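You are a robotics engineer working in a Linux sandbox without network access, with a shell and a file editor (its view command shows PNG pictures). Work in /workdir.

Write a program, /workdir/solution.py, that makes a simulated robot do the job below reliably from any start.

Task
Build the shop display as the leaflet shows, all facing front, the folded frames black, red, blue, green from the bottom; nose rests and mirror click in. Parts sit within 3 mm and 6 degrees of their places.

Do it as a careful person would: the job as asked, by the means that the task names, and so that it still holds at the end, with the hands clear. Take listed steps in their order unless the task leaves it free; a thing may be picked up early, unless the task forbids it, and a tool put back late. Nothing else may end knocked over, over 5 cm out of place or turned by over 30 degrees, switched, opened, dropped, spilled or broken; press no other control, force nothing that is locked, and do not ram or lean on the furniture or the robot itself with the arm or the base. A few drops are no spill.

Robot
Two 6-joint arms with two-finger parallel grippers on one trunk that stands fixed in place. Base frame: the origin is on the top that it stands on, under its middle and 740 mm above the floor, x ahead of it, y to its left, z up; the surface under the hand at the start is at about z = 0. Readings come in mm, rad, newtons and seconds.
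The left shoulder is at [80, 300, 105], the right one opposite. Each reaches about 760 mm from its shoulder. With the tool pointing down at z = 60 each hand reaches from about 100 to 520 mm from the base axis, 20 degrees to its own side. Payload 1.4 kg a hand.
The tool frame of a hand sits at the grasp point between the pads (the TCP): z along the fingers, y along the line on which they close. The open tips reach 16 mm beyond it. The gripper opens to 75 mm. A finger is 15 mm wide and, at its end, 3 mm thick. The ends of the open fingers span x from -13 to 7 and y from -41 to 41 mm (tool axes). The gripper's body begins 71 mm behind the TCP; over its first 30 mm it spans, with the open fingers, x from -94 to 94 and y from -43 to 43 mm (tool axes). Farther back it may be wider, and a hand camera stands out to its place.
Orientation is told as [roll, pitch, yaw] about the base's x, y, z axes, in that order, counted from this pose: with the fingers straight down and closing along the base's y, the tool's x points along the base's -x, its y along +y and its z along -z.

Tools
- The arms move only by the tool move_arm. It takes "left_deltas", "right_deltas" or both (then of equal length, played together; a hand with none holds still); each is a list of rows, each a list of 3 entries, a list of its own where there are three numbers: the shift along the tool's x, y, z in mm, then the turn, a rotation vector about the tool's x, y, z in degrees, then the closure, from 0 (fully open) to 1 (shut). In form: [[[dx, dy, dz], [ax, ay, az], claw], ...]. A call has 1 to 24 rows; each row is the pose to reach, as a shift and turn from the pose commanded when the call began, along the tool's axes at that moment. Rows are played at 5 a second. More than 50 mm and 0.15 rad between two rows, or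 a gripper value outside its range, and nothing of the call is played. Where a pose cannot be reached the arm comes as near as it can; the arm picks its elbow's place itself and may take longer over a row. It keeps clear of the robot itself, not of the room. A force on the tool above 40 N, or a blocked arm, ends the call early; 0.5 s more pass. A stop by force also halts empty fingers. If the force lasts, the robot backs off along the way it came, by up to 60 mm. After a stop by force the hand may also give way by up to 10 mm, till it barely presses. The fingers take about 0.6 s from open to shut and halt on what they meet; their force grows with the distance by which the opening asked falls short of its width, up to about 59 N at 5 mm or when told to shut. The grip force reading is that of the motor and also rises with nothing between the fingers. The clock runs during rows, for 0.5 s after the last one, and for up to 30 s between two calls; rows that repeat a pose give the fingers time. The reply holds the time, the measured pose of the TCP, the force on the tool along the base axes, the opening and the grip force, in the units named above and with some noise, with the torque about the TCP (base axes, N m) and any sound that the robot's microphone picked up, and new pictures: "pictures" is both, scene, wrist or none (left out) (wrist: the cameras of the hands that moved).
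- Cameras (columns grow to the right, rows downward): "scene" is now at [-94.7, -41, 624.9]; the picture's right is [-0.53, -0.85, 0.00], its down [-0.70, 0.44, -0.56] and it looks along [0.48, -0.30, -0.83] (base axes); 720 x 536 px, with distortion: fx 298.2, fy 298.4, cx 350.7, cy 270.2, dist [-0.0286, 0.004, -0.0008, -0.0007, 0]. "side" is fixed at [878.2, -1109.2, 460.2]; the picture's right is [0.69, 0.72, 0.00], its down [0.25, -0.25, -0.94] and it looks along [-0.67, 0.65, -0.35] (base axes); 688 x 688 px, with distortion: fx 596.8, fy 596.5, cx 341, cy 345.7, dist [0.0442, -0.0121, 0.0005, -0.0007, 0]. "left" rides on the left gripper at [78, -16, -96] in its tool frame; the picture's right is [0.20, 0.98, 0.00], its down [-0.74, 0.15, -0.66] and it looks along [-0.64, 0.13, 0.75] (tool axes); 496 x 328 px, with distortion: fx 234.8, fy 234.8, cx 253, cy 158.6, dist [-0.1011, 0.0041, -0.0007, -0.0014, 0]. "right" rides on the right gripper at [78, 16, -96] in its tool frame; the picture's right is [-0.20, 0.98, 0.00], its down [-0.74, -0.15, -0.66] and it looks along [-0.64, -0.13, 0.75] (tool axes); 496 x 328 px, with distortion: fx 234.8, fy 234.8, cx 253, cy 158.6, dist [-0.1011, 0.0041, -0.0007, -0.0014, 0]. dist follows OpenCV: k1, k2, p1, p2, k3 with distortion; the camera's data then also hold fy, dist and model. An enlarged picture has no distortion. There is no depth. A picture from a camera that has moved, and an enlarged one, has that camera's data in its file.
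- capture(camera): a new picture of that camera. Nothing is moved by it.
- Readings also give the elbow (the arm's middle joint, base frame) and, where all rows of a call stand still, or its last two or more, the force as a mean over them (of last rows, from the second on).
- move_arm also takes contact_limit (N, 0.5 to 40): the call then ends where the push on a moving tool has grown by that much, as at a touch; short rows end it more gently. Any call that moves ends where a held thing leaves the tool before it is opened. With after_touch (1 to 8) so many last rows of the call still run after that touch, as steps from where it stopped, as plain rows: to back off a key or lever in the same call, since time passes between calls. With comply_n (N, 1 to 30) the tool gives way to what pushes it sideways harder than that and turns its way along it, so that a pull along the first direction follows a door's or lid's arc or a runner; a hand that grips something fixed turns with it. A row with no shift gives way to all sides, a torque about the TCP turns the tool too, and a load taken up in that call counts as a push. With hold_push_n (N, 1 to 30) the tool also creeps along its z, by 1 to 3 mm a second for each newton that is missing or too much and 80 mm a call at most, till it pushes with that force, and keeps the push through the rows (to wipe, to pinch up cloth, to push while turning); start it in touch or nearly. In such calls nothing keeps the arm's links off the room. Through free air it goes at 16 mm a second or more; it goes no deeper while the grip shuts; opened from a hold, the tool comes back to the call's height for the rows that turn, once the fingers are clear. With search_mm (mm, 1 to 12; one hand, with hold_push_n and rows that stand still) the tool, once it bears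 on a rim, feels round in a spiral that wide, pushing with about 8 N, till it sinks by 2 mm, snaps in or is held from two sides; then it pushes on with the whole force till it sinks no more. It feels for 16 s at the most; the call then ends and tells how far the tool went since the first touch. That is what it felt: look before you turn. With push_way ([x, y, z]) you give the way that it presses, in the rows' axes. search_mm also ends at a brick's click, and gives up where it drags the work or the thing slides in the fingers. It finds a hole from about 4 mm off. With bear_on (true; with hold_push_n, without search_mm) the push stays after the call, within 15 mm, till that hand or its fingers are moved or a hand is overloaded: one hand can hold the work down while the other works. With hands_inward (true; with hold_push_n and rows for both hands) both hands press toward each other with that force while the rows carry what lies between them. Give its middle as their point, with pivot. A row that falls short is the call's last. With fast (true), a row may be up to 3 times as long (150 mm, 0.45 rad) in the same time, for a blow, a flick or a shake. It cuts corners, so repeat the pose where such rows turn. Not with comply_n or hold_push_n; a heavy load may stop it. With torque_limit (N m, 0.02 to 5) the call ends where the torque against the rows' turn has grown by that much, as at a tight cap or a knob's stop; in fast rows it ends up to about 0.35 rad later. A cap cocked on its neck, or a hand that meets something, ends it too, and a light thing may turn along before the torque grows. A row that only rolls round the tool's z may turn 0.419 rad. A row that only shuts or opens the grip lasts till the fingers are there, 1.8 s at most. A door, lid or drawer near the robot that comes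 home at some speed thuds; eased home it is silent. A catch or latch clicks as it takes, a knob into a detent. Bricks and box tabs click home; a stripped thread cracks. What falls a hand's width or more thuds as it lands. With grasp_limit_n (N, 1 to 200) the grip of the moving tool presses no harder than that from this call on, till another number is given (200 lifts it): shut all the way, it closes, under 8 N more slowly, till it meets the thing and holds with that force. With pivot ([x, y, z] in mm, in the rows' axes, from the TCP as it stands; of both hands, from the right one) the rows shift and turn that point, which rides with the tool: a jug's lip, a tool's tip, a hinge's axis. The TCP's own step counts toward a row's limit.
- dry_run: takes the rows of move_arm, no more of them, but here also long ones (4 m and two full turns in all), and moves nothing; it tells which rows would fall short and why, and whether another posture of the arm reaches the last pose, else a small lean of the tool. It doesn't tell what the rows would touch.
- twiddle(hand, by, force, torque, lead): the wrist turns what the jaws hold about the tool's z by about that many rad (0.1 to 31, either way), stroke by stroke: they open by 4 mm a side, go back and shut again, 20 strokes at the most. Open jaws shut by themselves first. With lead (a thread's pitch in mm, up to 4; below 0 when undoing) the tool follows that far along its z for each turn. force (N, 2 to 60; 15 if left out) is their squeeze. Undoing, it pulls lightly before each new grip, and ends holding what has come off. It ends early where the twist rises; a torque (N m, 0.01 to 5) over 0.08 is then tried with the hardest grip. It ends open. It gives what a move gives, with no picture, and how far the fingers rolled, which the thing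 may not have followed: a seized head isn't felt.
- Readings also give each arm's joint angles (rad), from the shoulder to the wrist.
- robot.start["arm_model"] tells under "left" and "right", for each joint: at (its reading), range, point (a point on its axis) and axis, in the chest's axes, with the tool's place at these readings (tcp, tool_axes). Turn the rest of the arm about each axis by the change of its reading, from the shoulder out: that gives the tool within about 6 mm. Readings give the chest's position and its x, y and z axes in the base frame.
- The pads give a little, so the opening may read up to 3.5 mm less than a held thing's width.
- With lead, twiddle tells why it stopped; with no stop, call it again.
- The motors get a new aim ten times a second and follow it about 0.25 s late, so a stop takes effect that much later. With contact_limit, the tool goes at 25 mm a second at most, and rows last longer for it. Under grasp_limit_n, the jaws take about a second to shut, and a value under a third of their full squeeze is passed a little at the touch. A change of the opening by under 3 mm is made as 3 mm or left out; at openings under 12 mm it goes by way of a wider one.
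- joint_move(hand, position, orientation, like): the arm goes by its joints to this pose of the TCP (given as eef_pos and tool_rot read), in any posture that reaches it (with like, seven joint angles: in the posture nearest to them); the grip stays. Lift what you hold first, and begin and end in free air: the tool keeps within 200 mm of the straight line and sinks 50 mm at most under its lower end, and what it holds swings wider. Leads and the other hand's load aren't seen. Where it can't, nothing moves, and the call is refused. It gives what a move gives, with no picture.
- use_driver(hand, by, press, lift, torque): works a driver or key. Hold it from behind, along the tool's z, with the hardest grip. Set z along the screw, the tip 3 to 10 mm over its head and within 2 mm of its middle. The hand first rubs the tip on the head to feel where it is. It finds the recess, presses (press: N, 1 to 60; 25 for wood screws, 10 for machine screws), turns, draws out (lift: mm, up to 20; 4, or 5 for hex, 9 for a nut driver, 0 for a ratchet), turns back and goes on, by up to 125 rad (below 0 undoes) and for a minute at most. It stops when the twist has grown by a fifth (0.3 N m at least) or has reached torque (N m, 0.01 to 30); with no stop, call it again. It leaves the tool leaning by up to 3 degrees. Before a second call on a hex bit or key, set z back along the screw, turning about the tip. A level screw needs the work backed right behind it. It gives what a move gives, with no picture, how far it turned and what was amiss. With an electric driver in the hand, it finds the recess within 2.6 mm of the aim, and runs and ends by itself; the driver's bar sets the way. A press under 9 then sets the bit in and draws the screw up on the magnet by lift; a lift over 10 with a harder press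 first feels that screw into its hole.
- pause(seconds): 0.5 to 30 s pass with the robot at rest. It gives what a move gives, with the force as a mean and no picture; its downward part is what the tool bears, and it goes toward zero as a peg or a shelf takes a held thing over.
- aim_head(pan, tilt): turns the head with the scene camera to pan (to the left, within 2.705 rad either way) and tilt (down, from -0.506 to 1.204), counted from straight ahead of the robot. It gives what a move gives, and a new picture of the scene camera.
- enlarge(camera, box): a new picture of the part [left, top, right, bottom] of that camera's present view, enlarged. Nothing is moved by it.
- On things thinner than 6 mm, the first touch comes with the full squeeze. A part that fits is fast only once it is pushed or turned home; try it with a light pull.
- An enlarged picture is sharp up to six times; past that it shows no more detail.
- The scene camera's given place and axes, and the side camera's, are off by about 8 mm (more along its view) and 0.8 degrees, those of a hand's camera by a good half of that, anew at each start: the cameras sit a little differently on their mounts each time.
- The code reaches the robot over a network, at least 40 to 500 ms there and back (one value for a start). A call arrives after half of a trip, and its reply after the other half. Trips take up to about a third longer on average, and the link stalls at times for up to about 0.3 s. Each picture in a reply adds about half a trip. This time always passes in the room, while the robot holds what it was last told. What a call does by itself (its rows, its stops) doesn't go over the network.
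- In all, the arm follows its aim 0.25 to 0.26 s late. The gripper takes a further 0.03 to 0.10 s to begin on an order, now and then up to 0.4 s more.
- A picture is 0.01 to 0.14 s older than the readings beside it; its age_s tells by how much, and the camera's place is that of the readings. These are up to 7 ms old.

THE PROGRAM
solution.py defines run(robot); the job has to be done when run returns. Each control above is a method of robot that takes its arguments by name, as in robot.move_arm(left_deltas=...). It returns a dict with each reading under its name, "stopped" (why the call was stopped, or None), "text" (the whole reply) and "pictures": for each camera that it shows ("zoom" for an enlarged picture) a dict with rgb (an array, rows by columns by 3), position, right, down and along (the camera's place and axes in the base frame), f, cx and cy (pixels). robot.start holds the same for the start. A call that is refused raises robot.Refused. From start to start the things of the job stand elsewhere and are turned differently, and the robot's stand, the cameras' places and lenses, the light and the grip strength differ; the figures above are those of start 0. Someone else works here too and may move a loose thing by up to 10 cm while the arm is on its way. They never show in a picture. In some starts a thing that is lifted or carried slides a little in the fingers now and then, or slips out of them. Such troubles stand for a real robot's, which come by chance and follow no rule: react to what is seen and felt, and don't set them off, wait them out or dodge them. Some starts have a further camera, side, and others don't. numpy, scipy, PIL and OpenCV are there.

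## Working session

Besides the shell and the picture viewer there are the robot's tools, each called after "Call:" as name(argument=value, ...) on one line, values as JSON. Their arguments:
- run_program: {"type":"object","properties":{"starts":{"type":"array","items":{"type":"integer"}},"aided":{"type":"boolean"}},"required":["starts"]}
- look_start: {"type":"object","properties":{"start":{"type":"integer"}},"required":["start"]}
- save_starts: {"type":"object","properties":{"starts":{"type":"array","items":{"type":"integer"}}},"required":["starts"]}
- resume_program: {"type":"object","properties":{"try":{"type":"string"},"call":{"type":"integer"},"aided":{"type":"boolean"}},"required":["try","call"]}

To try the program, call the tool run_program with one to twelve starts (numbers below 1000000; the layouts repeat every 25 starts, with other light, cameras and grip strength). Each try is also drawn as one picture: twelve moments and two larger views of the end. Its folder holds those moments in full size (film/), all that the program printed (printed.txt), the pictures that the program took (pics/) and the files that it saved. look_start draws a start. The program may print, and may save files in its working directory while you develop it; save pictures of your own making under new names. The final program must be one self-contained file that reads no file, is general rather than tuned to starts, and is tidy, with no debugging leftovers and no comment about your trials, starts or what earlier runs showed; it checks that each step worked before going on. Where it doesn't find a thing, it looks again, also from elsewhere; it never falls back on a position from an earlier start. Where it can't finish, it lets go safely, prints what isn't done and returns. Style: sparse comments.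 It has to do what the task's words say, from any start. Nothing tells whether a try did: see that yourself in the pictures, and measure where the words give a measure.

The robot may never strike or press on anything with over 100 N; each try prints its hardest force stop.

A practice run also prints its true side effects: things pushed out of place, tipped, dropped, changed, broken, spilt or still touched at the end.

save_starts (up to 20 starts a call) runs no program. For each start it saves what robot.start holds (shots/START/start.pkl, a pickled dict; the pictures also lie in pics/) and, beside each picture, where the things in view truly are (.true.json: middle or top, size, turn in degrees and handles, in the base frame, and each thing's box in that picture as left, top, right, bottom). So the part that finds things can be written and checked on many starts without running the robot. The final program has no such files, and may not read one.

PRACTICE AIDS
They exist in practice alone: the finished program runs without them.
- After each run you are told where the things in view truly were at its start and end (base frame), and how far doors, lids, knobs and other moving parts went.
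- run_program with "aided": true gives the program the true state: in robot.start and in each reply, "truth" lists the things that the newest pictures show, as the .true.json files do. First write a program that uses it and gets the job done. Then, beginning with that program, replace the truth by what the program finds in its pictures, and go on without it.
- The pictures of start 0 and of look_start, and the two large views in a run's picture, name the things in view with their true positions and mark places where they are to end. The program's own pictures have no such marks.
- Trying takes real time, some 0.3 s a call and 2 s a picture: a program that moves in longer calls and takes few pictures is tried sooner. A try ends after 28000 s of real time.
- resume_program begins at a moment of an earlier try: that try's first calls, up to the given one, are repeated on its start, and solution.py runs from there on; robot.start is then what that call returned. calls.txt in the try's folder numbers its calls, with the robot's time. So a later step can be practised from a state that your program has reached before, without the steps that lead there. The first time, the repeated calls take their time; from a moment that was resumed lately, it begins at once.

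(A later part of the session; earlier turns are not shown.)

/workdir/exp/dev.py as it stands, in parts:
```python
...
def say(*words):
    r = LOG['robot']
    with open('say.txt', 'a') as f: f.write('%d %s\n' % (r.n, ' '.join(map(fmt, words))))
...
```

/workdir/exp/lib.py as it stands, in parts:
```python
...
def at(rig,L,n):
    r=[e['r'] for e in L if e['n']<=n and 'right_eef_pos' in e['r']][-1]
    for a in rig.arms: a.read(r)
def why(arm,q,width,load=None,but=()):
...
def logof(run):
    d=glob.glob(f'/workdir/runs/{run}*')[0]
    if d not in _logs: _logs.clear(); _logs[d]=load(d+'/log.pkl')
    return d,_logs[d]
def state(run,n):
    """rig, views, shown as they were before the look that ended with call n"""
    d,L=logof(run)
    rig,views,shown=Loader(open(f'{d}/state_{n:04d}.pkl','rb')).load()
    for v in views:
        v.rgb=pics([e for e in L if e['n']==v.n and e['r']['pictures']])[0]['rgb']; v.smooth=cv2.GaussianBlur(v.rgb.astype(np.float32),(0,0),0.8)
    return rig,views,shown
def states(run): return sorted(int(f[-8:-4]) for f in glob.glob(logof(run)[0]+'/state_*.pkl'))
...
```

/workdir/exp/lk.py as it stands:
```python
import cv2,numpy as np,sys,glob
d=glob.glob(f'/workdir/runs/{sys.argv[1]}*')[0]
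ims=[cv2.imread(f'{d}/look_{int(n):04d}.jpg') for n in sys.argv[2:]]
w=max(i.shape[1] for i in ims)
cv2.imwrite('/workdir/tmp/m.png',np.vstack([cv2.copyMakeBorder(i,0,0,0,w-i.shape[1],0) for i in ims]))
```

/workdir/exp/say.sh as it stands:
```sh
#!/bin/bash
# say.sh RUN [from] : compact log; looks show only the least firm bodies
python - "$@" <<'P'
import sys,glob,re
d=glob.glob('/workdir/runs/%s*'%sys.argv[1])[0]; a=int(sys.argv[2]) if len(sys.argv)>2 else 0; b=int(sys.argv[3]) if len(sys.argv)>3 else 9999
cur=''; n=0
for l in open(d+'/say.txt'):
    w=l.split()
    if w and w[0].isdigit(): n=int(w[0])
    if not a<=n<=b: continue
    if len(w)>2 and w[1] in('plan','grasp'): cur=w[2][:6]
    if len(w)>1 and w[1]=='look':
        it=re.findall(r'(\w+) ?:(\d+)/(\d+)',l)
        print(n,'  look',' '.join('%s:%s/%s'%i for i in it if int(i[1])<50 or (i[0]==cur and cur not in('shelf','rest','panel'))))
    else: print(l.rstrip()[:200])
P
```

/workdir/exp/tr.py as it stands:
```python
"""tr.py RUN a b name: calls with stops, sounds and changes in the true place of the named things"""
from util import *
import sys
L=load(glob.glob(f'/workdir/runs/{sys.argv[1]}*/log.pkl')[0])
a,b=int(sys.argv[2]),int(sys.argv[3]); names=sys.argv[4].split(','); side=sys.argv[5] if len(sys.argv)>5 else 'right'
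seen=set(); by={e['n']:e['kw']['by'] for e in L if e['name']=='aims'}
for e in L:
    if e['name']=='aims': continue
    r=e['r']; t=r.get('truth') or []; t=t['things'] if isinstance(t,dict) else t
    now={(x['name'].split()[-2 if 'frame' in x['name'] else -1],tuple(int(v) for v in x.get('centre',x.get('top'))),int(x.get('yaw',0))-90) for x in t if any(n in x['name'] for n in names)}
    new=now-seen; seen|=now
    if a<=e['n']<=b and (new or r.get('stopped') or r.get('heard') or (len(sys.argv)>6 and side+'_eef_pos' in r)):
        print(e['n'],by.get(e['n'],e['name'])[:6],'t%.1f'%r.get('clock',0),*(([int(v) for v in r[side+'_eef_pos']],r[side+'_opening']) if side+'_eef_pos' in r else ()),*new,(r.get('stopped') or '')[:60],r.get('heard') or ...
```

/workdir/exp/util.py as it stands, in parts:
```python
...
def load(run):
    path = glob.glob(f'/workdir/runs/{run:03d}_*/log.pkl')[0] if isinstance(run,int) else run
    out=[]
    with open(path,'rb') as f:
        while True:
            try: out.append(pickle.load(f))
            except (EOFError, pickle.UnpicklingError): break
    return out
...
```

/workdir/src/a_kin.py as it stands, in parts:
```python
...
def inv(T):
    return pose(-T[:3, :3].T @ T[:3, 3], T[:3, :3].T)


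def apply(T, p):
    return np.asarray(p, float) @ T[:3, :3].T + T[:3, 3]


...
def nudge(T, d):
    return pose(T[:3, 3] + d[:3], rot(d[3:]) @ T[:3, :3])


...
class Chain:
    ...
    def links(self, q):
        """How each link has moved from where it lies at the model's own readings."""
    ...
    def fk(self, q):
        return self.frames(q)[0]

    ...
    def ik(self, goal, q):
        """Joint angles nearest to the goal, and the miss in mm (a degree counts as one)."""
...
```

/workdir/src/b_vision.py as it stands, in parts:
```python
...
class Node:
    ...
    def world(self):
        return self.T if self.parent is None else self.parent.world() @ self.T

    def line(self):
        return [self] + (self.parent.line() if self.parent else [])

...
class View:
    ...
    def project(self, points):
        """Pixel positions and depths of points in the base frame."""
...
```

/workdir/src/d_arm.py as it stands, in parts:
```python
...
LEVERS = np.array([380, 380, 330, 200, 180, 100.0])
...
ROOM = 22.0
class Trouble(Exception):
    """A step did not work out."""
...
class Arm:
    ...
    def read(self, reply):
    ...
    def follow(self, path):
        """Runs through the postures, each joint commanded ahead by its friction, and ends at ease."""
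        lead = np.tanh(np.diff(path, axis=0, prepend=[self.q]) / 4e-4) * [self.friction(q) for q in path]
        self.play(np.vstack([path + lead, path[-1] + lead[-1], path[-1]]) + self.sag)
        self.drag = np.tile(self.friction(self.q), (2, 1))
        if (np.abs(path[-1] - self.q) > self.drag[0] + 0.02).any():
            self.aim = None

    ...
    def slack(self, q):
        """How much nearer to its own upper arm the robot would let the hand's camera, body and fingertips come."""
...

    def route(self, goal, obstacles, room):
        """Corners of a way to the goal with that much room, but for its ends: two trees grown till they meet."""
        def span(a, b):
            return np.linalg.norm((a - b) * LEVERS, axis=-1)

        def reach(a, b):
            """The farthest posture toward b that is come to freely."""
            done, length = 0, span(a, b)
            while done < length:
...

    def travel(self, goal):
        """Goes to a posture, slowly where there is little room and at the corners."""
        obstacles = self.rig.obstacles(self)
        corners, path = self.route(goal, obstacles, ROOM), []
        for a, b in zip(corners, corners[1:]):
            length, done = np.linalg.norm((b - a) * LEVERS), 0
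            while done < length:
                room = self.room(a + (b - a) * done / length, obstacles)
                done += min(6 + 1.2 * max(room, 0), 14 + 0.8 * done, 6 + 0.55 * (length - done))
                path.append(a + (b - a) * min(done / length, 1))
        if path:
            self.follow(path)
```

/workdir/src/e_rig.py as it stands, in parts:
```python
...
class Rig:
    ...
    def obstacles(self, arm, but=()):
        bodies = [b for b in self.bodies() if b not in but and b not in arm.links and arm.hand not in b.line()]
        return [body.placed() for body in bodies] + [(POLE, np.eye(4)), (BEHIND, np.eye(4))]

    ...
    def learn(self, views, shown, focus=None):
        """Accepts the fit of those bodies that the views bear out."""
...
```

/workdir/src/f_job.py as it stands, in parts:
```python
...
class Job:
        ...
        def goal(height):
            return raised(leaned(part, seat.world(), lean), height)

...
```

```bash
cd /workdir && python - <<'E'
p='src/d_arm.py'
s=open(p).read()
a=s.index("    def route(self"); 
s=s[:a]+'''    def travel(self, goal):
        """Goes to a posture, slowly where there is little room; a load is carried on a short, low way."""
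        space = Space(self, goal)
        way = next(filter(None, (space.route(ROOM * share) for share in (1, 0.6, 0.36))), None)
        if not way:
            raise Trouble(f'no clear way for the {self.side} arm')
        if self.load:
            way = space.tightened(way)
        path = []
        for k, (a, b) in enumerate(zip(way, way[1:])):
            length, done = span(a, b), 0
            first, last = space.pace(way, k), space.pace(way, k + 1)
            while done < length:
                room = self.room(a + (b - a) * done / length, space.obstacles)
                done += min(6 + 1.2 * max(room, 0), first + 8 + 0.8 * done, last + 0.55 * (length - done))
                path.append(a + (b - a) * min(done / length, 1))
        if path:
            self.follow(path)


def span(a, b):
    """Roughly how far an arm moves between two postures."""
    return np.linalg.norm((a - b) * LEVERS)


class Space:
    """The free postures of an arm that is to go to a goal. Near the way's two ends, less room has to do."""

    def __init__(self, arm, goal):
        self.arm, self.obstacles = arm, arm.rig.obstacles(arm)
        self.ends = [(q, arm.room(q, self.obstacles)) for q in (arm.q, goal)]
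        if self.ends[1][1] < 0:
            raise Trouble(f'no room for the {arm.side} arm where it is to go')

    def reach(self, a, b, room):
        """The farthest posture toward b that is come to freely."""
        done, length = 0, span(a, b)
        while done < length:
            q = a + (b - a) * done / length
            spare = self.arm.room(q, self.obstacles) - min([room] + [there - 0.7 + 0.06 * span(q, end) for end, there in self.ends])
            if spare < 0:
                return a + (b - a) * max(done - 20, 0) / length
            done += 7 + spare
        return b

    def free(self, a, b, room):
        return self.reach(a, b, room) is b

    def route(self, room):
        """Corners of a way with that much room, if there is one: two trees grown till they meet."""
        chain, rng = self.arm.chain, np.random.default_rng(0)
        trees, low, high = [[[q]] for q, _ in self.ends], chain.low + 0.03, chain.high - 0.03
        for k in range(260):
            home, away = trees[k % 2], trees[1 - k % 2]
            q = root = home[0][0]
            if 0 < k < 13:
                T = chain.fk(root)
                back, up, ahead = ((0, 40, 0), (50, 0, 0), (0, 90, 0), (40, 40, 60), (0, 160, 0), (60, 0, 130))[(k - 1) // 2]
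                q = np.clip(chain.ik(nudge(T, np.r_[[ahead, 0, up] - back * T[:3, 2], 0, 0, 0]), root)[0], low, high)
            elif k:
                q = root + (away[0][0] - root) * rng.uniform(0, 1) ** 2
                q = np.clip(q + rng.uniform(0.2, 1.3) * rng.normal([0, -0.2, 0, 0.15, 0, 0], [0.25, 0.3, 0.35, 0.3, 0.2, 0.2]), low, high)
            branch = min(home, key=lambda branch: span(branch[-1], q))
            q = self.reach(branch[-1], q, room)
            if k and span(q, branch[-1]) < 5:
                continue
            home.append(branch + [q])
            other = min(away, key=lambda branch: span(branch[-1], q))
            if self.free(other[-1], q, room):
                return self.pruned((home[-1] + other[::-1])[::-1 if k % 2 else 1], room)
        return None

    def pruned(self, way, room):
        kept = [0]
        while kept[-1] < len(way) - 1:
            later = range(len(way) - 1, kept[-1] + 1, -1)
            kept.append(next((j for j in later if self.free(way[kept[-1]], way[j], room)), kept[-1] + 1))
        return [way[j] for j in kept]

    def tightened(self, way):
        """The way drawn taut like a string, with ample room."""
        for halved in (False, True, True):
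            if halved:
                way = way[:1] + [q for a, b in zip(way, way[1:]) for q in ([(a + b) / 2, b] if span(a, b) > 120 else [b])]
            for k in list(range(1, len(way) - 1)) * 4:
                a, b = way[k - 1], way[k + 1]
                pull = a + (b - a) * span(a, way[k]) / (span(a, way[k]) + span(way[k], b)) - way[k]
                for q in (way[k] + share * pull for share in (1, 0.5, 0.2) if span(share * pull, 0) > 6):
                    if self.free(q, a, ROOM + 4) and self.free(q, b, ROOM + 4):
                        way[k] = q
                        break
        return way

    @staticmethod
    def pace(way, k):
        """Length of a row at a corner: short where the way bends sharply, and at its ends."""
        if not 0 < k < len(way) - 1:
            return 6
        before, after = ((way[j + 1] - way[j]) * LEVERS / max(span(way[j + 1], way[j]), 1e-6) for j in (k - 1, k))
        return 8 / max(np.linalg.norm(after - before), 0.2)
'''
open(p,'w').write(s)
E
cd exp && cat > r2.py <<'E'
from lib import *
import sys,time
for run in sys.argv[1:]:
    d,L=logof(run); out=[]
    S=open(d+'/say.txt').read().split('\n')
    cur={}
    for l in S:
        w=l.split()
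        if len(w)>2 and w[1]=='grasp': name=w[2]
        if len(w)>2 and w[1]=='held': cur[int(w[0])]=name
    for n,name in cur.items():
        e=next(e for e in L if e['name']=='aims' and e['n']>n and e['kw']['by']=='follow')
        rig,views,shown=state(run,n); arm=getattr(rig,e['kw']['side'])
        if not arm.load: continue
        P=np.array([arm.chain.fk(q)[:3,3] for q in e['kw']['aims']]); got=[]
        arm.follow=lambda path: got.append(path)
        t=time.process_time(); arm.travel(e['kw']['aims'][-1]-e['kw']['sag']); t=time.process_time()-t
        Q=np.array([arm.chain.fk(q)[:3,3] for q in got[0]])
        out.append('%s@%d:z%d>%d,x%d>%d,n%d>%d,%.0fs'%(name[:3],n,P[:,2].max(),Q[:,2].max(),P[:,0].max(),Q[:,0].max(),len(P)-2,len(Q),t))
    print(run,'  '.join(out),flush=True)
E
export OMP_NUM_THREADS=1; (python r2.py 034_start84 034_start102 > ../tmp/a.txt 2>&1 &); python r2.py 034_start85 034_start86; sleep 5; cat ../tmp/a.txt
```

```text
034_start85 pan@37:z124>98,x315>320,n15>14,0s  pan@72:z252>134,x316>331,n16>11,1s  she@145:z241>161,x437>444,n25>21,1s  she@191:z341>131,x347>367,n25>20,1s  she@230:z227>158,x356>333,n22>20,1s  she@265:z256>183,x321>317,n25>24,1s  res@308:z393>243,x422>436,n24>24,1s  res@356:z217>188,x378>380,n20>22,1s  res@398:z439>262,x383>392,n28>26,1s  res@440:z183>182,x366>379,n26>25,1s  pla@518:z161>149,x439>433,n25>22,1s  red@586:z457>402,x493>496,n28>29,1s  hea@621:z206>185,x343>330,n21>18,1s  hea@734:z246>242,x180>179,n3>3,0s  mir@789:z262>255,x205>205,n16>18,0s  bla@974:z386>222,x426>423,n24>23,1s  red@1015:z226>161,x362>359,n23>20,1s  blu@1071:z253>203,x305>311,n20>18,1s  gre@1114:z226>214,x391>396,n27>23,1s  hea@1255:z246>241,x181>181,n4>4,0s
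034_start86 pan@43:z459>268,x405>399,n22>20,0s  pan@79:z128>95,x296>301,n9>7,0s  she@160:z406>189,x426>437,n25>21,1s  she@217:z206>142,x358>353,n21>17,1s  she@282:z219>144,x421>409,n27>19,1s  she@319:z249>181,x309>309,n24>21,1s  res@364:z398>113,x420>429,n26>20,1s  res@411:z151>116,x380>387,n21>23,0s  res@456:z209>160,x422>438,n27>27,1s  res@517:z173>174,x385>392,n20>21,0s  pla@631:z162>144,x446>438,n23>22,1s  hea@672:z158>156,x329>327,n13>14,0s  mir@745:z279>274,x201>200,n15>18,0s  bla@1254:z438>176,x454>445,n22>17,2s  red@1300:z232>159,x414>418,n21>18,1s  blu@1348:z251>200,x301>306,n20>18,1s  gre@1392:z230>246,x316>323,n26>20,1s
034_start84 pan@41:z124>94,x314>319,n15>16,0s  pan@100:z125>90,x300>304,n12>12,0s  she@176:z402>200,x415>421,n26>23,1s  she@222:z196>139,x368>373,n20>17,1s  she@278:z225>163,x344>319,n25>22,1s  she@346:z341>179,x323>313,n24>21,1s  res@397:z211>172,x430>429,n20>23,1s  res@437:z166>162,x375>376,n21>22,1s  res@482:z441>208,x387>397,n28>23,1s
034_start102 pan@36:z124>94,x317>323,n15>16,0s  pan@72:z126>91,x302>305,n12>12,0s  she@155:z127>89,x427>425,n20>18,1s  she@197:z197>129,x366>369,n20>17,1s  she@233:z177>156,x317>322,n23>20,1s  she@281:z250>184,x314>319,n24>23,1s  res@322:z246>182,x405>428,n25>21,1s  res@365:z164>174,x373>390,n22>22,1s  res@411:z442>209,x382>395,n29>26,1s  res@488:z186>179,x367>386,n26>25,1s  pla@590:z163>140,x436>428,n24>23,1s  red@642:z465>245,x469>487,n27>25,1s  hea@677:z207>187,x346>333,n21>17,1s  mir@796:z271>263,x185>192,n15>16,0s  bla@861:z385>253,x413>417,n26>24,1s  red@928:z225>160,x359>354,n23>18,2s  blu@976:z253>206,x292>297,n21>19,1s  gre@1043:z239>213,x360>366,n29>22,1s
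```

```bash
cd /workdir && grep -l "left the tool\|slipped out\|did not come along" runs/*/printed.txt runs/*/say.txt 2>/dev/null | sed 's/\/[a-z]*.txt//' | sort -u | while read d; do echo "## $d"; grep -n "left the tool\|slipped out\|did not come along" $d/say.txt | cut -c1-130 | head -4; done; ls runs | tr '\n' ' '
```

```text
## runs/011_start0
136:    raise Trouble(f'the {part.name} did not come along')
137:<run_path>.Trouble: the rest did not come along
## runs/015_start0
21:    raise Trouble(f'the {part.name} did not come along')
22:<run_path>.Trouble: the plate did not come along
## runs/032_start29
59:134 trouble the right arm was stopped: stopped in row 7 (right hand): the held thing left the tool; the commanded pose is now t
178:476 trouble the right arm was stopped: stopped in row 4 (right hand): the held thing left the tool; the commanded pose is now 
186:501 trouble the right arm was stopped: stopped in row 11 (right hand): the held thing left the tool; the commanded pose is now
## runs/032_start52
60:145 trouble the right arm was stopped: stopped in row 6 (right hand): the held thing left the tool; the commanded pose is now t
## runs/033_start76
187:554 trouble the right arm was stopped: stopped in row 8 (right hand): the held thing left the tool; the commanded pose is now 
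## runs/033_start77
91:225 trouble the right arm was stopped: stopped in row 6 (right hand): the held thing left the tool; the commanded pose is now t
## runs/034_start103
192:500 trouble the right arm was stopped: stopped in row 4 (right hand): the held thing left the tool; the commanded pose is now 
## runs/034_start84
179:483 trouble the right arm was stopped: stopped in row 15 (right hand): the held thing left the tool; the commanded pose is now
002_start0 003_start0 004_start0 005_start0 006_start0 007_start0 007_start1 007_start11 007_start3 007_start6 007_start9 008_start0 009_start0 010_start0 011_start0 012_start0 013_start0 014_start0 015_start0 016_start0 017_start0 018_start0 019_start0 020_start0 021_start0 022_start0 023_start0 024_start0 025_start0 026_start0 027_start0 028_start26 028_start27 028_start28 028_start29 028_start30 029_start34 030_start27 030_start34 031_start27 032_start28 032_start29 032_start52 032_start55 033_start75 033_start76 033_start77 033_start78 033_start79 033_start80 033_start81 033_start82 034_start101 034_start102 034_start103 034_start106 034_start83 034_start84 034_start85 034_start86 
```

```bash
cd /workdir && python exp/sum.py 032_start29 032_start52 033_start77 | cut -c1-600; cd exp; python tr.py 032_start29 125 136 shelf right all; python tr.py 032_start29 468 505 rest right all | head -40; python tr.py 032_start52 138 147 shelf right all;  python tr.py 033_start77 218 226 shelf right all
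```

```text
## 032_start29
 [0 expectstri] [0 calibrate] [18 panel0]hs [56 panel1]hDDDDDDs [115 shelf0] !134 the right arm was stopped: stopped in row 7 (right hand): the held thi!  {142 found shelf [448.69 -35.29] 1.95} hs
[192 shelf1]hs [234 shelf2]hs [275 shelf3]hs [312 rest0]hpppS [356 rest1]hppS [405 rest2]?hpS [457 rest3] !476 the right arm was stopped: stopped in row 4 (right hand): the held thi!  held[-0.4 0.2 -7.0 | 0.9 1.6 -0.3] !501 the right arm was stopped: stopped in row 11 (right hand): the held th!  !613 could not find: rest!  !708 could not find: rest!  !803 could not find: rest!  !898 could not find: rest!  {898 GAVE UP} 
## 032_start52
 [0 expectstri] [0 calibrate] [18 panel0]hs [62 panel1]hDDDDDDs [121 shelf0] !145 the right arm was stopped: stopped in row 6 (right hand): the held thi!  !246 could not find: shelf!  !343 could not find: shelf!  !440 could not find: shelf!  !537 could not find: shelf!  !634 could not find: shelf!  {634 GAVE UP} 
## 033_start77
 [0 expectstri] [0 calibrate] [18 panel0]hs [58 panel1]hDDDDDDDs [124 shelf0]hs [169 shelf1]hs [207 shelf2] !225 the right arm was stopped: stopped in row 6 (right hand): the held thi!  {234 found 0 shelf [261.84 -25.91 0.67] -0.67} hs
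[276 shelf3] !284 the shelf is not where it was seen!  {294 found 0 shelf [119.14 -48.58 0.69] 0.57}  R !304 no room for the left arm where it is to go!  R !305 no room for the left arm where it is to go!  R !306 no room for the left arm where it is to go!  R !307 no room for the left arm where it is to go!  R !308 no room for the left arm where it is to go!  R !309 no room for the left arm where it is to go!  {309 GAVE UP} 
127 slide t252.9 [440, -65, 20] 55.0  
128 trim t255.3 [441, -66, 18] 55.0  
129 grip t257.5 [440, -66, 18] 43.6  
130 slide t260.1 [439, -67, 32] 43.6 ('shelf', (437, -62, 19), 2)  
131 pause t261.3 [439, -67, 32] 43.6  
132 enlarg t0.0 ('shelf', (437, -62, 20), 2)  
134 follow t265.5 [435, -57, 198] 0.0 ('shelf', (442, -44, 6), 1) stopped in row 7 (right hand): the held thing left the tool; 
135 pause t267.2 [435, -57, 198] 0.0  
136 joint_ t268.2 [435, -57, 198] 0.0  
470 slide t897.9 [335, 86, 36] 31.3  
471 trim t900.3 [334, 88, 37] 31.3  
472 trim t902.6 [336, 88, 35] 31.3  
473 trim t905.1 [335, 87, 33] 31.3  
474 trim t907.5 [333, 86, 31] 31.3  
475 trim t909.9 [334, 85, 32] 31.3  
476 grip t911.1 [333, 88, 48] 0.0 ('rest', (335, 95, 20), -1) stopped in row 4 (right hand): the held thing left the tool; 
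477 pause t912.9 [332, 88, 48] 0.0  
478 joint_ t913.9 [332, 89, 48] 0.0  
479 slide t916.5 [326, 88, 67] 0.0  
480 follow t918.5 [325, 87, 75] 31.0  
481 settle t922.0 [325, 87, 76] 31.0  
482 pause t923.3 [325, 87, 76] 31.0  
486 slide t927.9 [330, 86, 51] 31.0  
487 pause t929.2 [331, 86, 51] 31.0  
491 slide t933.4 [335, 86, 36] 31.0  
492 trim t935.8 [336, 88, 36] 31.0  
493 trim t938.2 [336, 87, 33] 31.0  
494 trim t940.5 [335, 86, 32] 31.0  
495 grip t942.7 [335, 86, 39] 17.7 ('rest', (335, 95, 21), 1)  
496 slide t945.1 [336, 86, 54] 17.7 ('rest', (336, 96, 36), 1)  
497 pause t946.4 [336, 86, 54] 17.7  
501 follow t951.1 [368, -226, 170] 0.0 ('rest', (342, -216, 6), -211) stopped in row 11 (right hand): the held thing left the tool thud
502 pause t952.9 [368, -225, 170] 0.0  
503 joint_ t953.9 [368, -225, 171] 0.0  
504 grip t955.4 [369, -224, 171] 19.9  
505 grip t956.8 [369, -224, 172] 31.0  
138 trim t270.8 [418, -23, 21] 54.7  
139 trim t273.1 [417, -24, 20] 54.7  
140 grip t275.2 [418, -25, 20] 43.2  
141 slide t277.8 [417, -26, 35] 43.2 ('shelf', (414, -54, 20), -9)  
142 pause t279.0 [417, -26, 35] 43.2  
143 enlarg t0.0 ('shelf', (414, -54, 21), -9)  
145 follow t282.4 [364, 18, 188] 0.0 ('shelf', (398, -11, 13), -3) stopped in row 6 (right hand): the held thing left the tool; 
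146 pause t284.1 [364, 18, 187] 0.0  
147 joint_ t285.1 [364, 18, 188] 0.0  
218 slide t382.1 [255, -33, 22] 55.6  
219 trim t384.3 [255, -36, 20] 55.6  
220 grip t386.4 [256, -35, 20] 43.4  
221 slide t388.8 [256, -35, 35] 43.4 ('shelf', (258, -40, 19), -1)  
222 pause t389.9 [256, -35, 35] 43.4 ('shelf', (258, -39, 20), -1)  
225 follow t393.1 [257, -35, 125] 0.0 ('shelf', (265, -28, 6), -1) stopped in row 6 (right hand): the held thing left the tool; 
226 pause t394.8 [258, -35, 124] 0.0  
```

```bash
cd /workdir && exp/say.sh 034_start103 466 568 | grep -v look; exp/say.sh 034_start102 425 466 | grep -v look; cd exp; python tr.py 034_start103 466 568 rest
```

```text
466 press 26 [ 242.85 -354.66  151.33] [-0.7 -0.2 -0.6]
467 press 28 [ 242.37 -354.96  151.35] [-0.5  0.   0.4]
469 press 28 [ 241.98 -354.85  151.39] [-0.8  0.4 -0.2]
477 seated rest [-0.0 -0.2 1.3 | -0.2 0.1 -0.1] 1.00
477 note tamp
493 press 14 [ 246.52 -354.74  166.4 ] [-0.6  0.   0.8]
494 press 20 [ 245.85 -354.93  166.07] [1.1 0.6 1.6]
495 press 26 [ 245.53 -355.31  166.01] [0.5 0.8 0.7]
496 press 32 [ 245.37 -355.39  165.97] [0.7 0.6 1.7]
497 press 38 [ 245.46 -355.24  165.79] [ 0.8 -1.2  1.4]
498 press 44 [ 245.44 -355.38  165.78] [0.4 0.3 2.3]
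499 press 44 [ 245.31 -355.26  165.7 ] [1.3 0.2 2.7]
500 trouble the right arm was stopped: stopped in row 4 (right hand): the held thing left the tool; the commanded pose is now the measured one
503 plan rest 5.75 [ 247.05 -355.22  132.91]
516 grasp rest [0.2 -0.0 0.0 | -0.2 0.3 0.7]
517 closed 19.00
522 held [-0.3 0.0 0.3 | -0.0 0.1 0.1]
534 hover 0 [0. 0.] [0.1 -0.3 1.0 | -0.3 0.5 0.0] [0.3  0.25 0.26]
535 dipped [ 0.28 -0.36 -2.26] [0.2 0.7 0. ]
536 lowered [-0.2 0.3 1.6 | -0.1 -0.6 -0.1] [ 0.4 -1.3  2.6]
537 press 14 [ 242.14 -355.23  151.16] [0.4 0.3 1.1]
538 press 20 [ 242.23 -355.18  151.2 ] [-0.1 -0.4  0.5]
539 press 26 [ 242.39 -355.34  151.34] [-1.2 -0.1  0.1]
540 press 28 [ 242.23 -355.55  151.24] [-0.6  1.  -0.4]
542 press 28 [ 242.31 -355.37  151.24] [-0.9  0.5  1.2]
550 seated rest [0.0 -0.4 1.3 | -0.1 0.1 -0.2] 1.00
550 note tamp
565 press 14 [ 248.16 -355.26  169.11] [ 0.  -1.3 -0.7]
566 press 20 [ 246.98 -355.02  169.67] [-0.8 -0.8  0.3]
567 press 26 [ 241.95 -354.51  165.84] [-0.4 -0.5 -1.3] snap
568 == 12 expect black red blue green
568 == 13 install plate 0
430 hover 0 [0. 0.] [0.4 0.1 0.3 | -0.1 0.1 -0.6] [0.29 0.24 0.26]
431 dipped [-0.25  0.59 -3.71] [-1.1  0.9  0.7]
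432 lowered [0.2 -0.4 1.6 | 0.2 -0.3 -0.4] [ 2.4 -0.4  3.5]
433 press 14 [ 278.35 -356.13  121.58] [ 1.  -0.4  1.7]
434 press 20 [ 278.2  -356.24  121.62] [-0.8  1.3  0.1]
435 press 26 [ 278.3  -355.76  121.58] [ 0.6 -0.2  1.7]
436 press 30 [ 278.29 -355.08  121.47] [-0.2 -0.8  1.7]
438 press 30 [ 277.88 -355.37  121.61] [0.7 0.2 0.6]
446 seated rest [-0.1 0.1 1.5 | 0.0 0.1 -0.4] 1.00
446 note tamp
461 press 14 [ 285.02 -356.49  137.31] [0.6 1.  1.4]
462 press 20 [ 284.99 -356.51  137.02] [-0.7  0.5  1.2]
463 press 26 [ 285.06 -356.57  137.02] [-1.5  0.3  1.8]
464 press 32 [ 285.1 -356.5  136.7] [-0.1  0.5  1.9]
465 press 38 [ 285.2  -356.26  135.68] [0.4 0.2 1.3] snap
466 == 11 install rest 3
466 plan rest 5.75 [336.84  92.95  13.49]
469 push t887.6 [235, -353, 147] 19.0 ('rest', (238, -355, 140), -3)  
500 slide t962.3 [237, -353, 172] 7.8 ('rest', (238, -356, 140), -3) stopped in row 4 (right hand): the held thing left the tool; 
517 grip t990.2 [236, -352, 147] 19.0 ('rest', (238, -355, 140), -4)  
518 slide t992.6 [235, -352, 162] 19.0 ('rest', (238, -355, 154), -4)  
523 follow t997.5 [234, -353, 164] 19.0 ('rest', (237, -356, 157), -3)  
524 settle t1001.0 [234, -353, 165] 19.0 ('rest', (236, -355, 158), -3)  
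529 slide t1006.5 [235, -351, 155] 19.0 ('rest', (238, -354, 148), -3)  
538 push t1027.1 [235, -353, 147] 19.0 ('rest', (238, -356, 140), -4)  
565 push t1081.9 [240, -353, 167] 8.1 ('rest', (239, -356, 140), -4)  
566 push t1088.0 [239, -353, 167] 8.1 ('rest', (239, -355, 140), -4)  
567 push t1093.5 [234, -352, 164] 7.1 ('rest', (238, -355, 138), -4)  snap
```

```bash
cd /workdir && grep -E "^12(0|1|2)[0-9] " runs/034_start85/say.txt | cut -c1-250; cd exp;  python lk.py 034_start85 1211 1214
```

```text
1204   look 4.9s mirror:96/25 rest:95/21 rest:66/11 rest:92/28 plinth:99/62 rack:95/84 panel:95/142 panel:92/129 shelf:94/192 shelf:93/161 shelf:96/195 shelf:79/45 plate:89/70 black:76/497 red:81/511 blue:84/487 green:61/196 header:22/97
1204 inspected red True 0.97 0.37
1204 == 26 inspect frame 2
1209   look 5.1s mirror:100/38 rest:95/21 rest:66/11 rest:96/29 plinth:96/28 rack:96/107 panel:96/100 panel:90/144 shelf:88/114 shelf:95/178 shelf:95/156 shelf:79/70 plate:91/63 black:76/458 red:81/512 blue:84/484 green:59/279 header:16/160
1209 inspected blue True 0.89 0.82
1209 == 27 inspect frame 3
1214   look 5.0s mirror:94/42 rest:94/19 rest:93/31 plinth:92/24 rack:97/149 panel:91/54 panel:91/168 shelf:95/72 shelf:92/103 shelf:92/82 shelf:84/127 plate:93/37 black:78/291 red:83/417 blue:87/490 green:64/313 header:13/222
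1214 inspected green True 0.78 0.50
1214 == 28 inspect header 0
1218   look 2.9s mirror:96/22 rest:100/18 plinth:89/16 rack:94/62 panel:88/50 panel:92/76 shelf:96/40 shelf:89/37 shelf:93/44 shelf:86/83 black:78/95 red:80/182 blue:88/239 green:71/219 header:9/250
1221   look 2.9s mirror:96/22 rest:94/18 plinth:89/16 rack:94/62 panel:90/50 panel:88/74 shelf:92/39 shelf:89/37 shelf:95/44 shelf:85/83 black:74/95 red:81/181 blue:87/238 green:71/221 header:31/250
1221 inspected header False 0.59 0.44
1221 trouble the header is not where it was put
1226   look 2.2s mirror:96/22 rest:100/15 plinth:75/10 rack:88/87 panel:90/48 panel:80/88 shelf:95/22 shelf:87/32 shelf:100/29 shelf:84/75 black:75/37 red:72/110 blue:83/186 green:69/197 header:14/265
1229   look 1.1s mirror:96/22 rest:100/15 rack:91/88 panel:93/47 panel:81/89 shelf:100/22 shelf:87/32 shelf:96/29 shelf:87/73 header:88/274 black:81/37 red:71/110 blue:84/187 green:69/194
1229 plan header 7.00 [ 170.16 -358.53  157.61][ WARN:0@0.009] global loadsave.cpp:275 findDecoder imread_('/workdir/runs/034_start85/look_1211.jpg'): can't open/read file: check file path/integrity
Traceback (most recent call last):
  File "/workdir/exp/lk.py", line 4, in <module>
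    w=max(i.shape[1] for i in ims)
  File "/workdir/exp/lk.py", line 4, in <genexpr>
    w=max(i.shape[1] for i in ims)
          ^^^^^^^
AttributeError: 'NoneType' object has no attribute 'shape'
```

View /workdir/tmp/m.png

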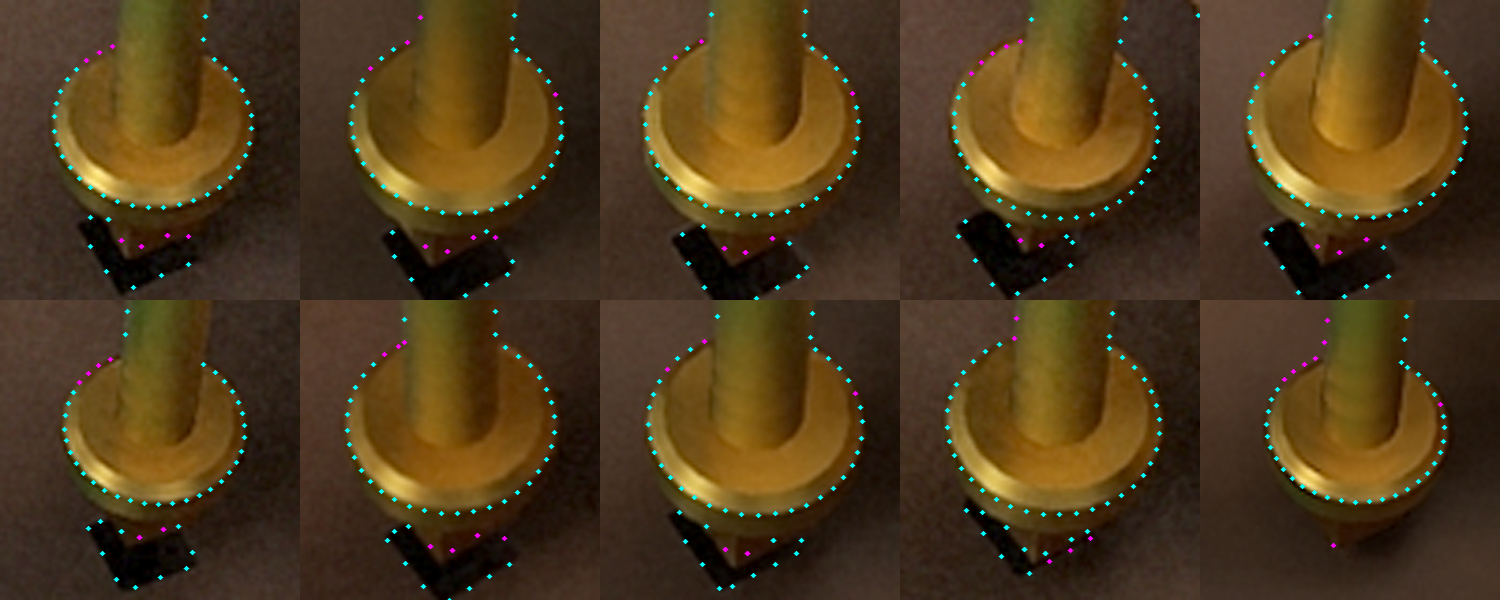

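```bash
cd /workdir/exp; python tr.py 034_start85 680 1291 header left; exp=1; grep -E "header:[0-9]+" -o ../runs/034_start85/say.txt | tail -50 | tr '\n' ' '; ../exp/say.sh 034_start85 1221 1291 | grep -v look; python lk.py 034_start85 1221 1229
```

```text
681 trim t1108.6 [179, -262, 215] 3.0 ('board', (174, -362, 201), 5)  
685 trim t1113.2 [179, -261, 211] 3.0 ('board', (174, -362, 196), 5)  
687 trim t1117.7 [179, -261, 213] 3.0 ('board', (174, -362, 197), 5)  
695 trim t1133.8 [179, -260, 210] 3.0 ('board', (174, -361, 195), 5)  
702 trim t1144.7 [180, -261, 213] 3.0 ('board', (173, -362, 198), 5)  
703 dip t1146.5 [179, -262, 209] 3.0 ('board', (174, -363, 194), 5)  
731 slide t1194.9 [179, -262, 231] 3.0 ('board', (173, -360, 216), 5)  
735 follow t1198.6 [179, -261, 241] 3.0 ('board', (174, -360, 226), 5)  
736 settle t1202.0 [178, -260, 235] 3.0 ('board', (172, -359, 218), 5)  
740 slide t1205.7 [180, -261, 229] 3.0 ('board', (174, -360, 212), 5)  
741 trim t1207.9 [179, -261, 234] 3.0 ('board', (173, -359, 221), 5)  
742 trim t1210.1 [180, -261, 232] 3.0 ('board', (173, -360, 219), 5)  
743 trim t1212.3 [180, -261, 234] 3.0 ('board', (175, -360, 220), 5)  
747 dip t1216.2 [180, -263, 229] 3.0 ('board', (174, -361, 215), 5)  
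749 trim t1220.4 [179, -261, 234] 3.0 ('board', (174, -359, 221), 5)  
753 trim t1225.1 [179, -261, 234] 3.0 ('board', (173, -360, 221), 5)  
754 dip t1226.9 [180, -262, 227] 3.0 ('board', (173, -361, 213), 5)  
755 slide t1229.9 [180, -262, 211] 3.0 ('board', (174, -360, 195), 5)  
759 trim t1234.6 [180, -262, 211] 3.0 ('board', (174, -361, 197), 5)  
764 grip t1240.0 [180, -263, 209] 4.0 ('board', (174, -361, 194), 5)  
949 push t1549.8 [200, -216, 191] 8.0  snap
1134 dip t1837.3 [314, 408, 204] 21.8 ('board', (174, -364, 194), 5)  
1136 dip t1841.0 [314, 408, 204] 21.8 ('board', (174, -360, 194), 5)  
1154 dip t1873.4 [314, 407, 204] 21.8 ('board', (173, -357, 194), 5)  
1162 dip t1885.0 [314, 407, 204] 21.8 ('board', (174, -359, 194), 5)  
1163 dip t1886.8 [314, 407, 204] 21.8 ('board', (174, -358, 194), 5)  
1165 dip t1890.3 [314, 407, 204] 21.8 ('board', (173, -356, 194), 5)  
1175 dip t1908.5 [314, 407, 204] 21.8 ('board', (173, -354, 194), 5)  
1188 grip t1932.7 [314, 407, 204] 21.8 ('board', (173, -353, 194), 5)  
1252 slide t2043.8 [180, -255, 233] 3.0 ('board', (173, -353, 220), 5)  
1257 settle t2052.0 [180, -261, 237] 3.0 ('board', (174, -359, 222), 5)  
1262 trim t2059.5 [181, -262, 228] 3.0 ('board', (174, -360, 214), 5)  
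1263 trim t2061.7 [181, -261, 235] 3.0 ('board', (174, -360, 223), 5)  
1267 dip t2066.2 [181, -263, 229] 3.0 ('board', (174, -361, 216), 5)  
1268 dip t2068.0 [181, -264, 226] 3.0 ('board', (174, -362, 212), 5)  
1271 trim t2075.5 [181, -262, 210] 3.0 ('board', (174, -360, 197), 5)  
1275 trim t2082.1 [181, -262, 214] 3.0 ('board', (174, -360, 202), 5)  
1276 trim t2084.5 [180, -261, 211] 3.0 ('board', (174, -359, 198), 5)  
header:88 header:86 header:86 header:92 header:87 header:85 header:87 header:87 header:93 header:89 header:93 header:92 header:88 header:74 header:91 header:92 header:86 header:86 header:89 header:97 header:96 header:96 header:97 header:61 header:76 header:75 header:85 header:64 header:14 header:13 header:53 header:13 header:13 header:12 header:32 header:22 header:16 header:13 header:9 header:31 header:14 header:88 header:27 header:96 header:95 header:79 header:78 header:80 header:70 header:94 1221 inspected header False 0.59 0.44
1221 trouble the header is not where it was put
1229 plan header 7.00 [ 170.16 -358.53  157.61]
1250 grasp header [1.2 -0.1 0.1 | 0.4 -1.4 0.0]
1251 closed 3.00
1255 held [-0.0 0.6 0.1 | 1.0 -0.2 -0.2]
1266 hover 0 [0. 0.] [-2.6 0.2 -1.8 | 0.1 -0.1 -0.5] [0.38 0.51 0.59]
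1268 dipped [ 0.31 -0.4  -4.23] [ 0.2  3.4 -1.4]
1281 hover 0 [0. 0.] [-0.1 0.2 -0.1 | 0.2 0.2 -0.4] [0.42 0.75 0.61]
1282 dipped [-0.53  0.04  0.84] [-0.9  2.3  1. ]
1288 seated header [-0.2 0.3 -0.1 | -0.3 -0.3 -0.0] 1.00
```

View /workdir/tmp/m.png

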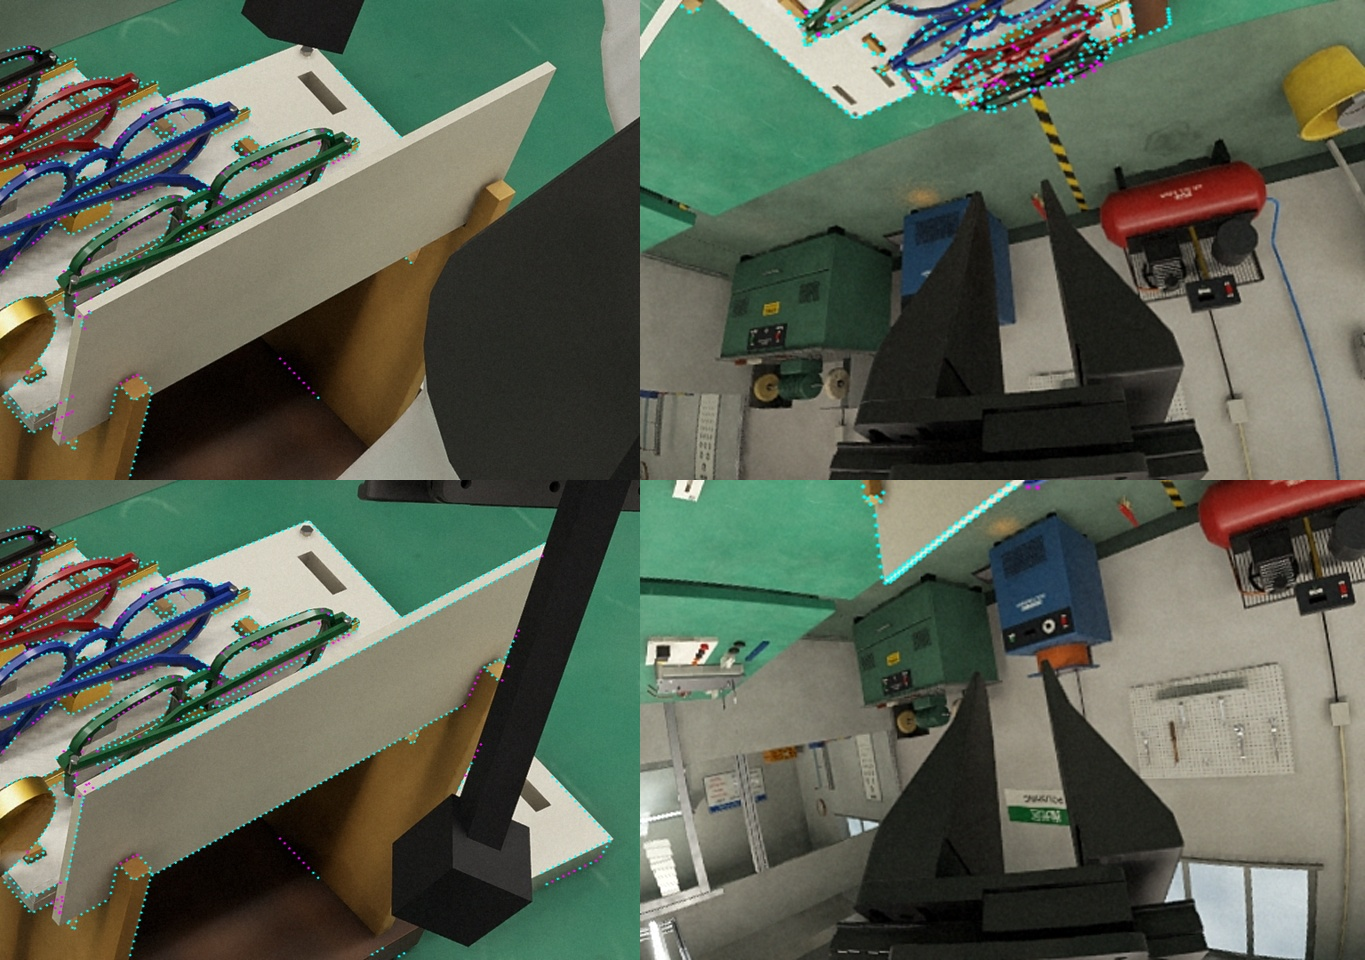

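```bash
cd /workdir/exp; ./say.sh 034_start85 1092 1194 | grep -v look; cat > g1.py <<'E'
from lib import *
import sys
for run in sys.argv[1:]:
    d,L=logof(run); on=False; last=None
    for l in open(d+'/say.txt'):
        w=l.split()
        if len(w)>3 and w[1]=='==': on='install frame 3' in l
        if on and w[1]=='look': last=int(w[0])
        if on and w[1]=='dipped':
            rig,views,shown=state(run,last); rig.learn(views,shown); at(rig,L,int(w[0])); arm=rig.right
            g=inv(arm.load.T)
            print(run,w[0],' '.join(w[2:6]),'grip',g[:3,3].round(),'tilt %.0f'%np.degrees(np.arcsin(g[0,2])),np.degrees(np.arcsin(g[1,2])).round(),why(arm,arm.q,arm.opening),'slack %.0f'%arm.slack(arm.q))
E
python g1.py 034_start85 034_start102 034_start106 034_start103 034_start86 034_start83
```

```text
1092 seated blue [-0.0 -0.5 0.6 | 0.2 -0.2 0.0] 1.00
1092 == 23 install frame 3
1092 plan green 7.00 [ 348.16 -704.14    0.16]
1108 grasp green [-0.4 0.5 0.3 | 0.0 -0.8 -0.9]
1109 closed 10.20
1114 held [-0.0 2.1 1.0 | 0.7 -1.0 0.5]
1132 hover 0 [0. 0.] [0.3 0.4 -0.1 | -0.2 0.2 0.0] [0.33 0.35 0.32]
1135 dipped [ 0.66 -2.04  0.09] [-2.   0.2  3.1]
1151 hover 0 [0. 0.] [0.0 -0.3 0.5 | -0.3 0.6 -0.3] [0.29 0.32 0.28]
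1153 dipped [-0.14 -2.97  0.3 ] [-1.4 -0.6  2.4]
1161 hover 0 [0. 0.] [-0.2 -0.4 -0.0 | 0.3 0.0 -0.2] [0.23 0.27 0.23]
1164 dipped [-0.42 -3.14 -0.05] [-1.8  0.2  2.8]
1172 hover 0 [0. 0.] [-0.0 0.9 0.9 | 1.1 0.7 -0.9] [0.25 0.28 0.25]
1174 dipped [ 0.29 -3.64  0.38] [-1.6  0.4  3.1]
1185 hover 0 [0. 0.] [0.3 0.9 -0.1 | 0.7 0.0 -0.7] [0.3  0.33 0.3 ]
1187 dipped [ 0.1  -1.31  0.29] [-0.5  1.   2.9]
1194 seated green [0.4 -0.0 0.4 | -0.1 -0.3 0.3] 1.00
1194 == 24 inspect frame 0
034_start85 1135 [ 0.66 -2.04 0.09] grip [ -5. -44.  40.] tilt -2 -45.0 m0.14(J5) hand-header:10.9 f1-shelf:15.5 f2-shelf:18.4 f2-header:19.9 slack 112
034_start85 1153 [-0.14 -2.97 0.3 ] grip [ -5. -43.  40.] tilt -2 -46.0 m0.13(J5) hand-header:10.8 f1-shelf:15.0 f2-shelf:18.3 f2-header:19.9 slack 112
034_start85 1164 [-0.42 -3.14 -0.05] [-1.8 grip [ -5. -43.  40.] tilt -2 -46.0 m0.12(J4) hand-header:11.7 f1-shelf:14.8 f2-shelf:17.6 hand-blue:20.1 slack 112
034_start85 1174 [ 0.29 -3.64 0.38] grip [ -5. -43.  41.] tilt -2 -47.0 m0.11(J5) hand-header:13.4 f1-shelf:15.4 f2-shelf:18.3 hand-blue:18.9 slack 113
034_start85 1187 [ 0.1 -1.31 0.29] grip [ -5. -43.  41.] tilt -2 -47.0 m0.10(J4) hand-header:12.4 f1-shelf:15.6 f2-shelf:18.4 hand-blue:19.3 slack 111
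034_start102 1065 [ 0.44 -2.05 0.1 grip [ -6. -52.  41.] tilt -1 -46.0 m0.11(J5) hand-header:9.5 f1-shelf:16.8 f2-shelf:17.8 f2-header:19.1 slack 111
034_start102 1075 [ 0.56 -2.8 -0.04] grip [ -6. -52.  41.] tilt -2 -46.0 m0.10(J5) hand-header:10.6 f1-shelf:17.0 f2-shelf:17.9 f2-header:19.6 slack 111
034_start102 1085 [ 0.09 -1.14 0.08] grip [ -6. -52.  41.] tilt -2 -47.0 m0.09(J4) hand-header:11.2 f1-shelf:16.1 f2-shelf:18.4 hand-blue:19.2 slack 111
034_start106 985 [ 0.57 -2.22 -0.34] grip [ -6. -53.  41.] tilt -1 -46.0 m0.06(J4) hand-header:12.0 f1-shelf:16.6 f2-shelf:18.0 hand-blue:19.7 slack 116
034_start106 1002 [-0.19 -2.98 -0.23] [-1.6 grip [ -6. -52.  41.] tilt -2 -47.0 m0.06(J4) hand-header:10.0 f1-shelf:16.7 f2-shelf:17.9 f2-header:18.9 slack 115
034_start106 1017 [ 0.29 -0.61 -0.29] grip [ -6. -52.  41.] tilt -2 -47.0 m0.04(J4) hand-header:11.9 f1-shelf:15.9 f2-shelf:18.2 hand-blue:18.5 slack 114
034_start103 1008 [-0.49 -1. 0.05] [-2.6 grip [ -6. -55.  42.] tilt -2 -25.0 m0.05(J4) hand-header:10.3 f1-shelf:17.0 f2-shelf:18.5 f2-header:20.3 slack 110
034_start103 1025 [ 0.09 -0.28 0.09] grip [ -6. -55.  42.] tilt -2 -25.0 m0.05(J4) hand-header:10.8 f1-shelf:17.0 f2-shelf:18.3 f2-header:20.9 slack 110
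034_start86 1410 [-0.33 -0.94 -0.04] [-1.4 grip [ -6. -45.  40.] tilt -1 -25.0 m0.13(J4) hand-header:9.5 f1-shelf:15.5 f2-shelf:18.3 f2-header:18.9 slack 115
034_start86 1426 [ 0.36 -0.34 0.45] grip [ -6. -45.  40.] tilt -1 -26.0 m0.12(J4) hand-header:9.5 f1-shelf:15.2 f2-shelf:18.2 f2-header:19.3 slack 115
034_start83 1119 [-0.18 -0.83 0.73] [-2.4 grip [ -6. -42.  41.] tilt -1 -45.0 m0.05(J4) hand-header:10.4 f1-shelf:16.6 f2-shelf:18.4 f2-header:19.1 slack 109
```

```bash
cd /workdir/exp; python - <<'E'
from lib import *
run='034_start85'
ns=[n for n in states(run) if 1120<n<1135]; print(ns)
rig,views,shown=state(run,ns[-1]); rig.learn(views,shown); v=views[0]; arm=rig.right
k=1.6
im=cv2.resize(v.rgb,None,fx=k,fy=k,interpolation=cv2.INTER_CUBIC); im=(255*(im/255.)**0.6).astype(np.uint8)
for b in [arm.hand]+arm.fingers+arm.links[2:]+[t for t in rig.things if t.name=='header']:
    for e in b.shape.edges:
        uv,z=v.project(apply(b.world(),e)); uv=(uv*k).astype(int)
        if z.min()>20: cv2.line(im,tuple(uv[0].tolist()),tuple(uv[1].tolist()),(255,255,0) if b is arm.hand else (0,255,255),1,cv2.LINE_AA)
cv2.imwrite('/workdir/tmp/m.png',im[:,:,::-1])
H=[t for t in rig.things if t.name=='header'][0]
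print(apply(inv(arm.hand.T)@H.world(),H.shape.corners[:8]).round())
E
ls ../runs/034_start85/film
```

```text
[1121, 1126]
[[ -28.  -52.   54.]
 [ -28.  -48.   54.]
 [ 113.  -52.  -88.]
 [ 113.  -56.  -88.]
 [ -78.  -52.    5.]
 [ -78.  -48.    5.]
 [  63.  -51. -137.]
 [  63.  -55. -137.]]
00_0s.png
01_66s.png
02_124s.png
03_203s.png
04_320s.png
05_497s.png
06_763s.png
07_941s.png
08_1162s.png
09_1430s.png
10_1758s.png
11_2115s.png
```

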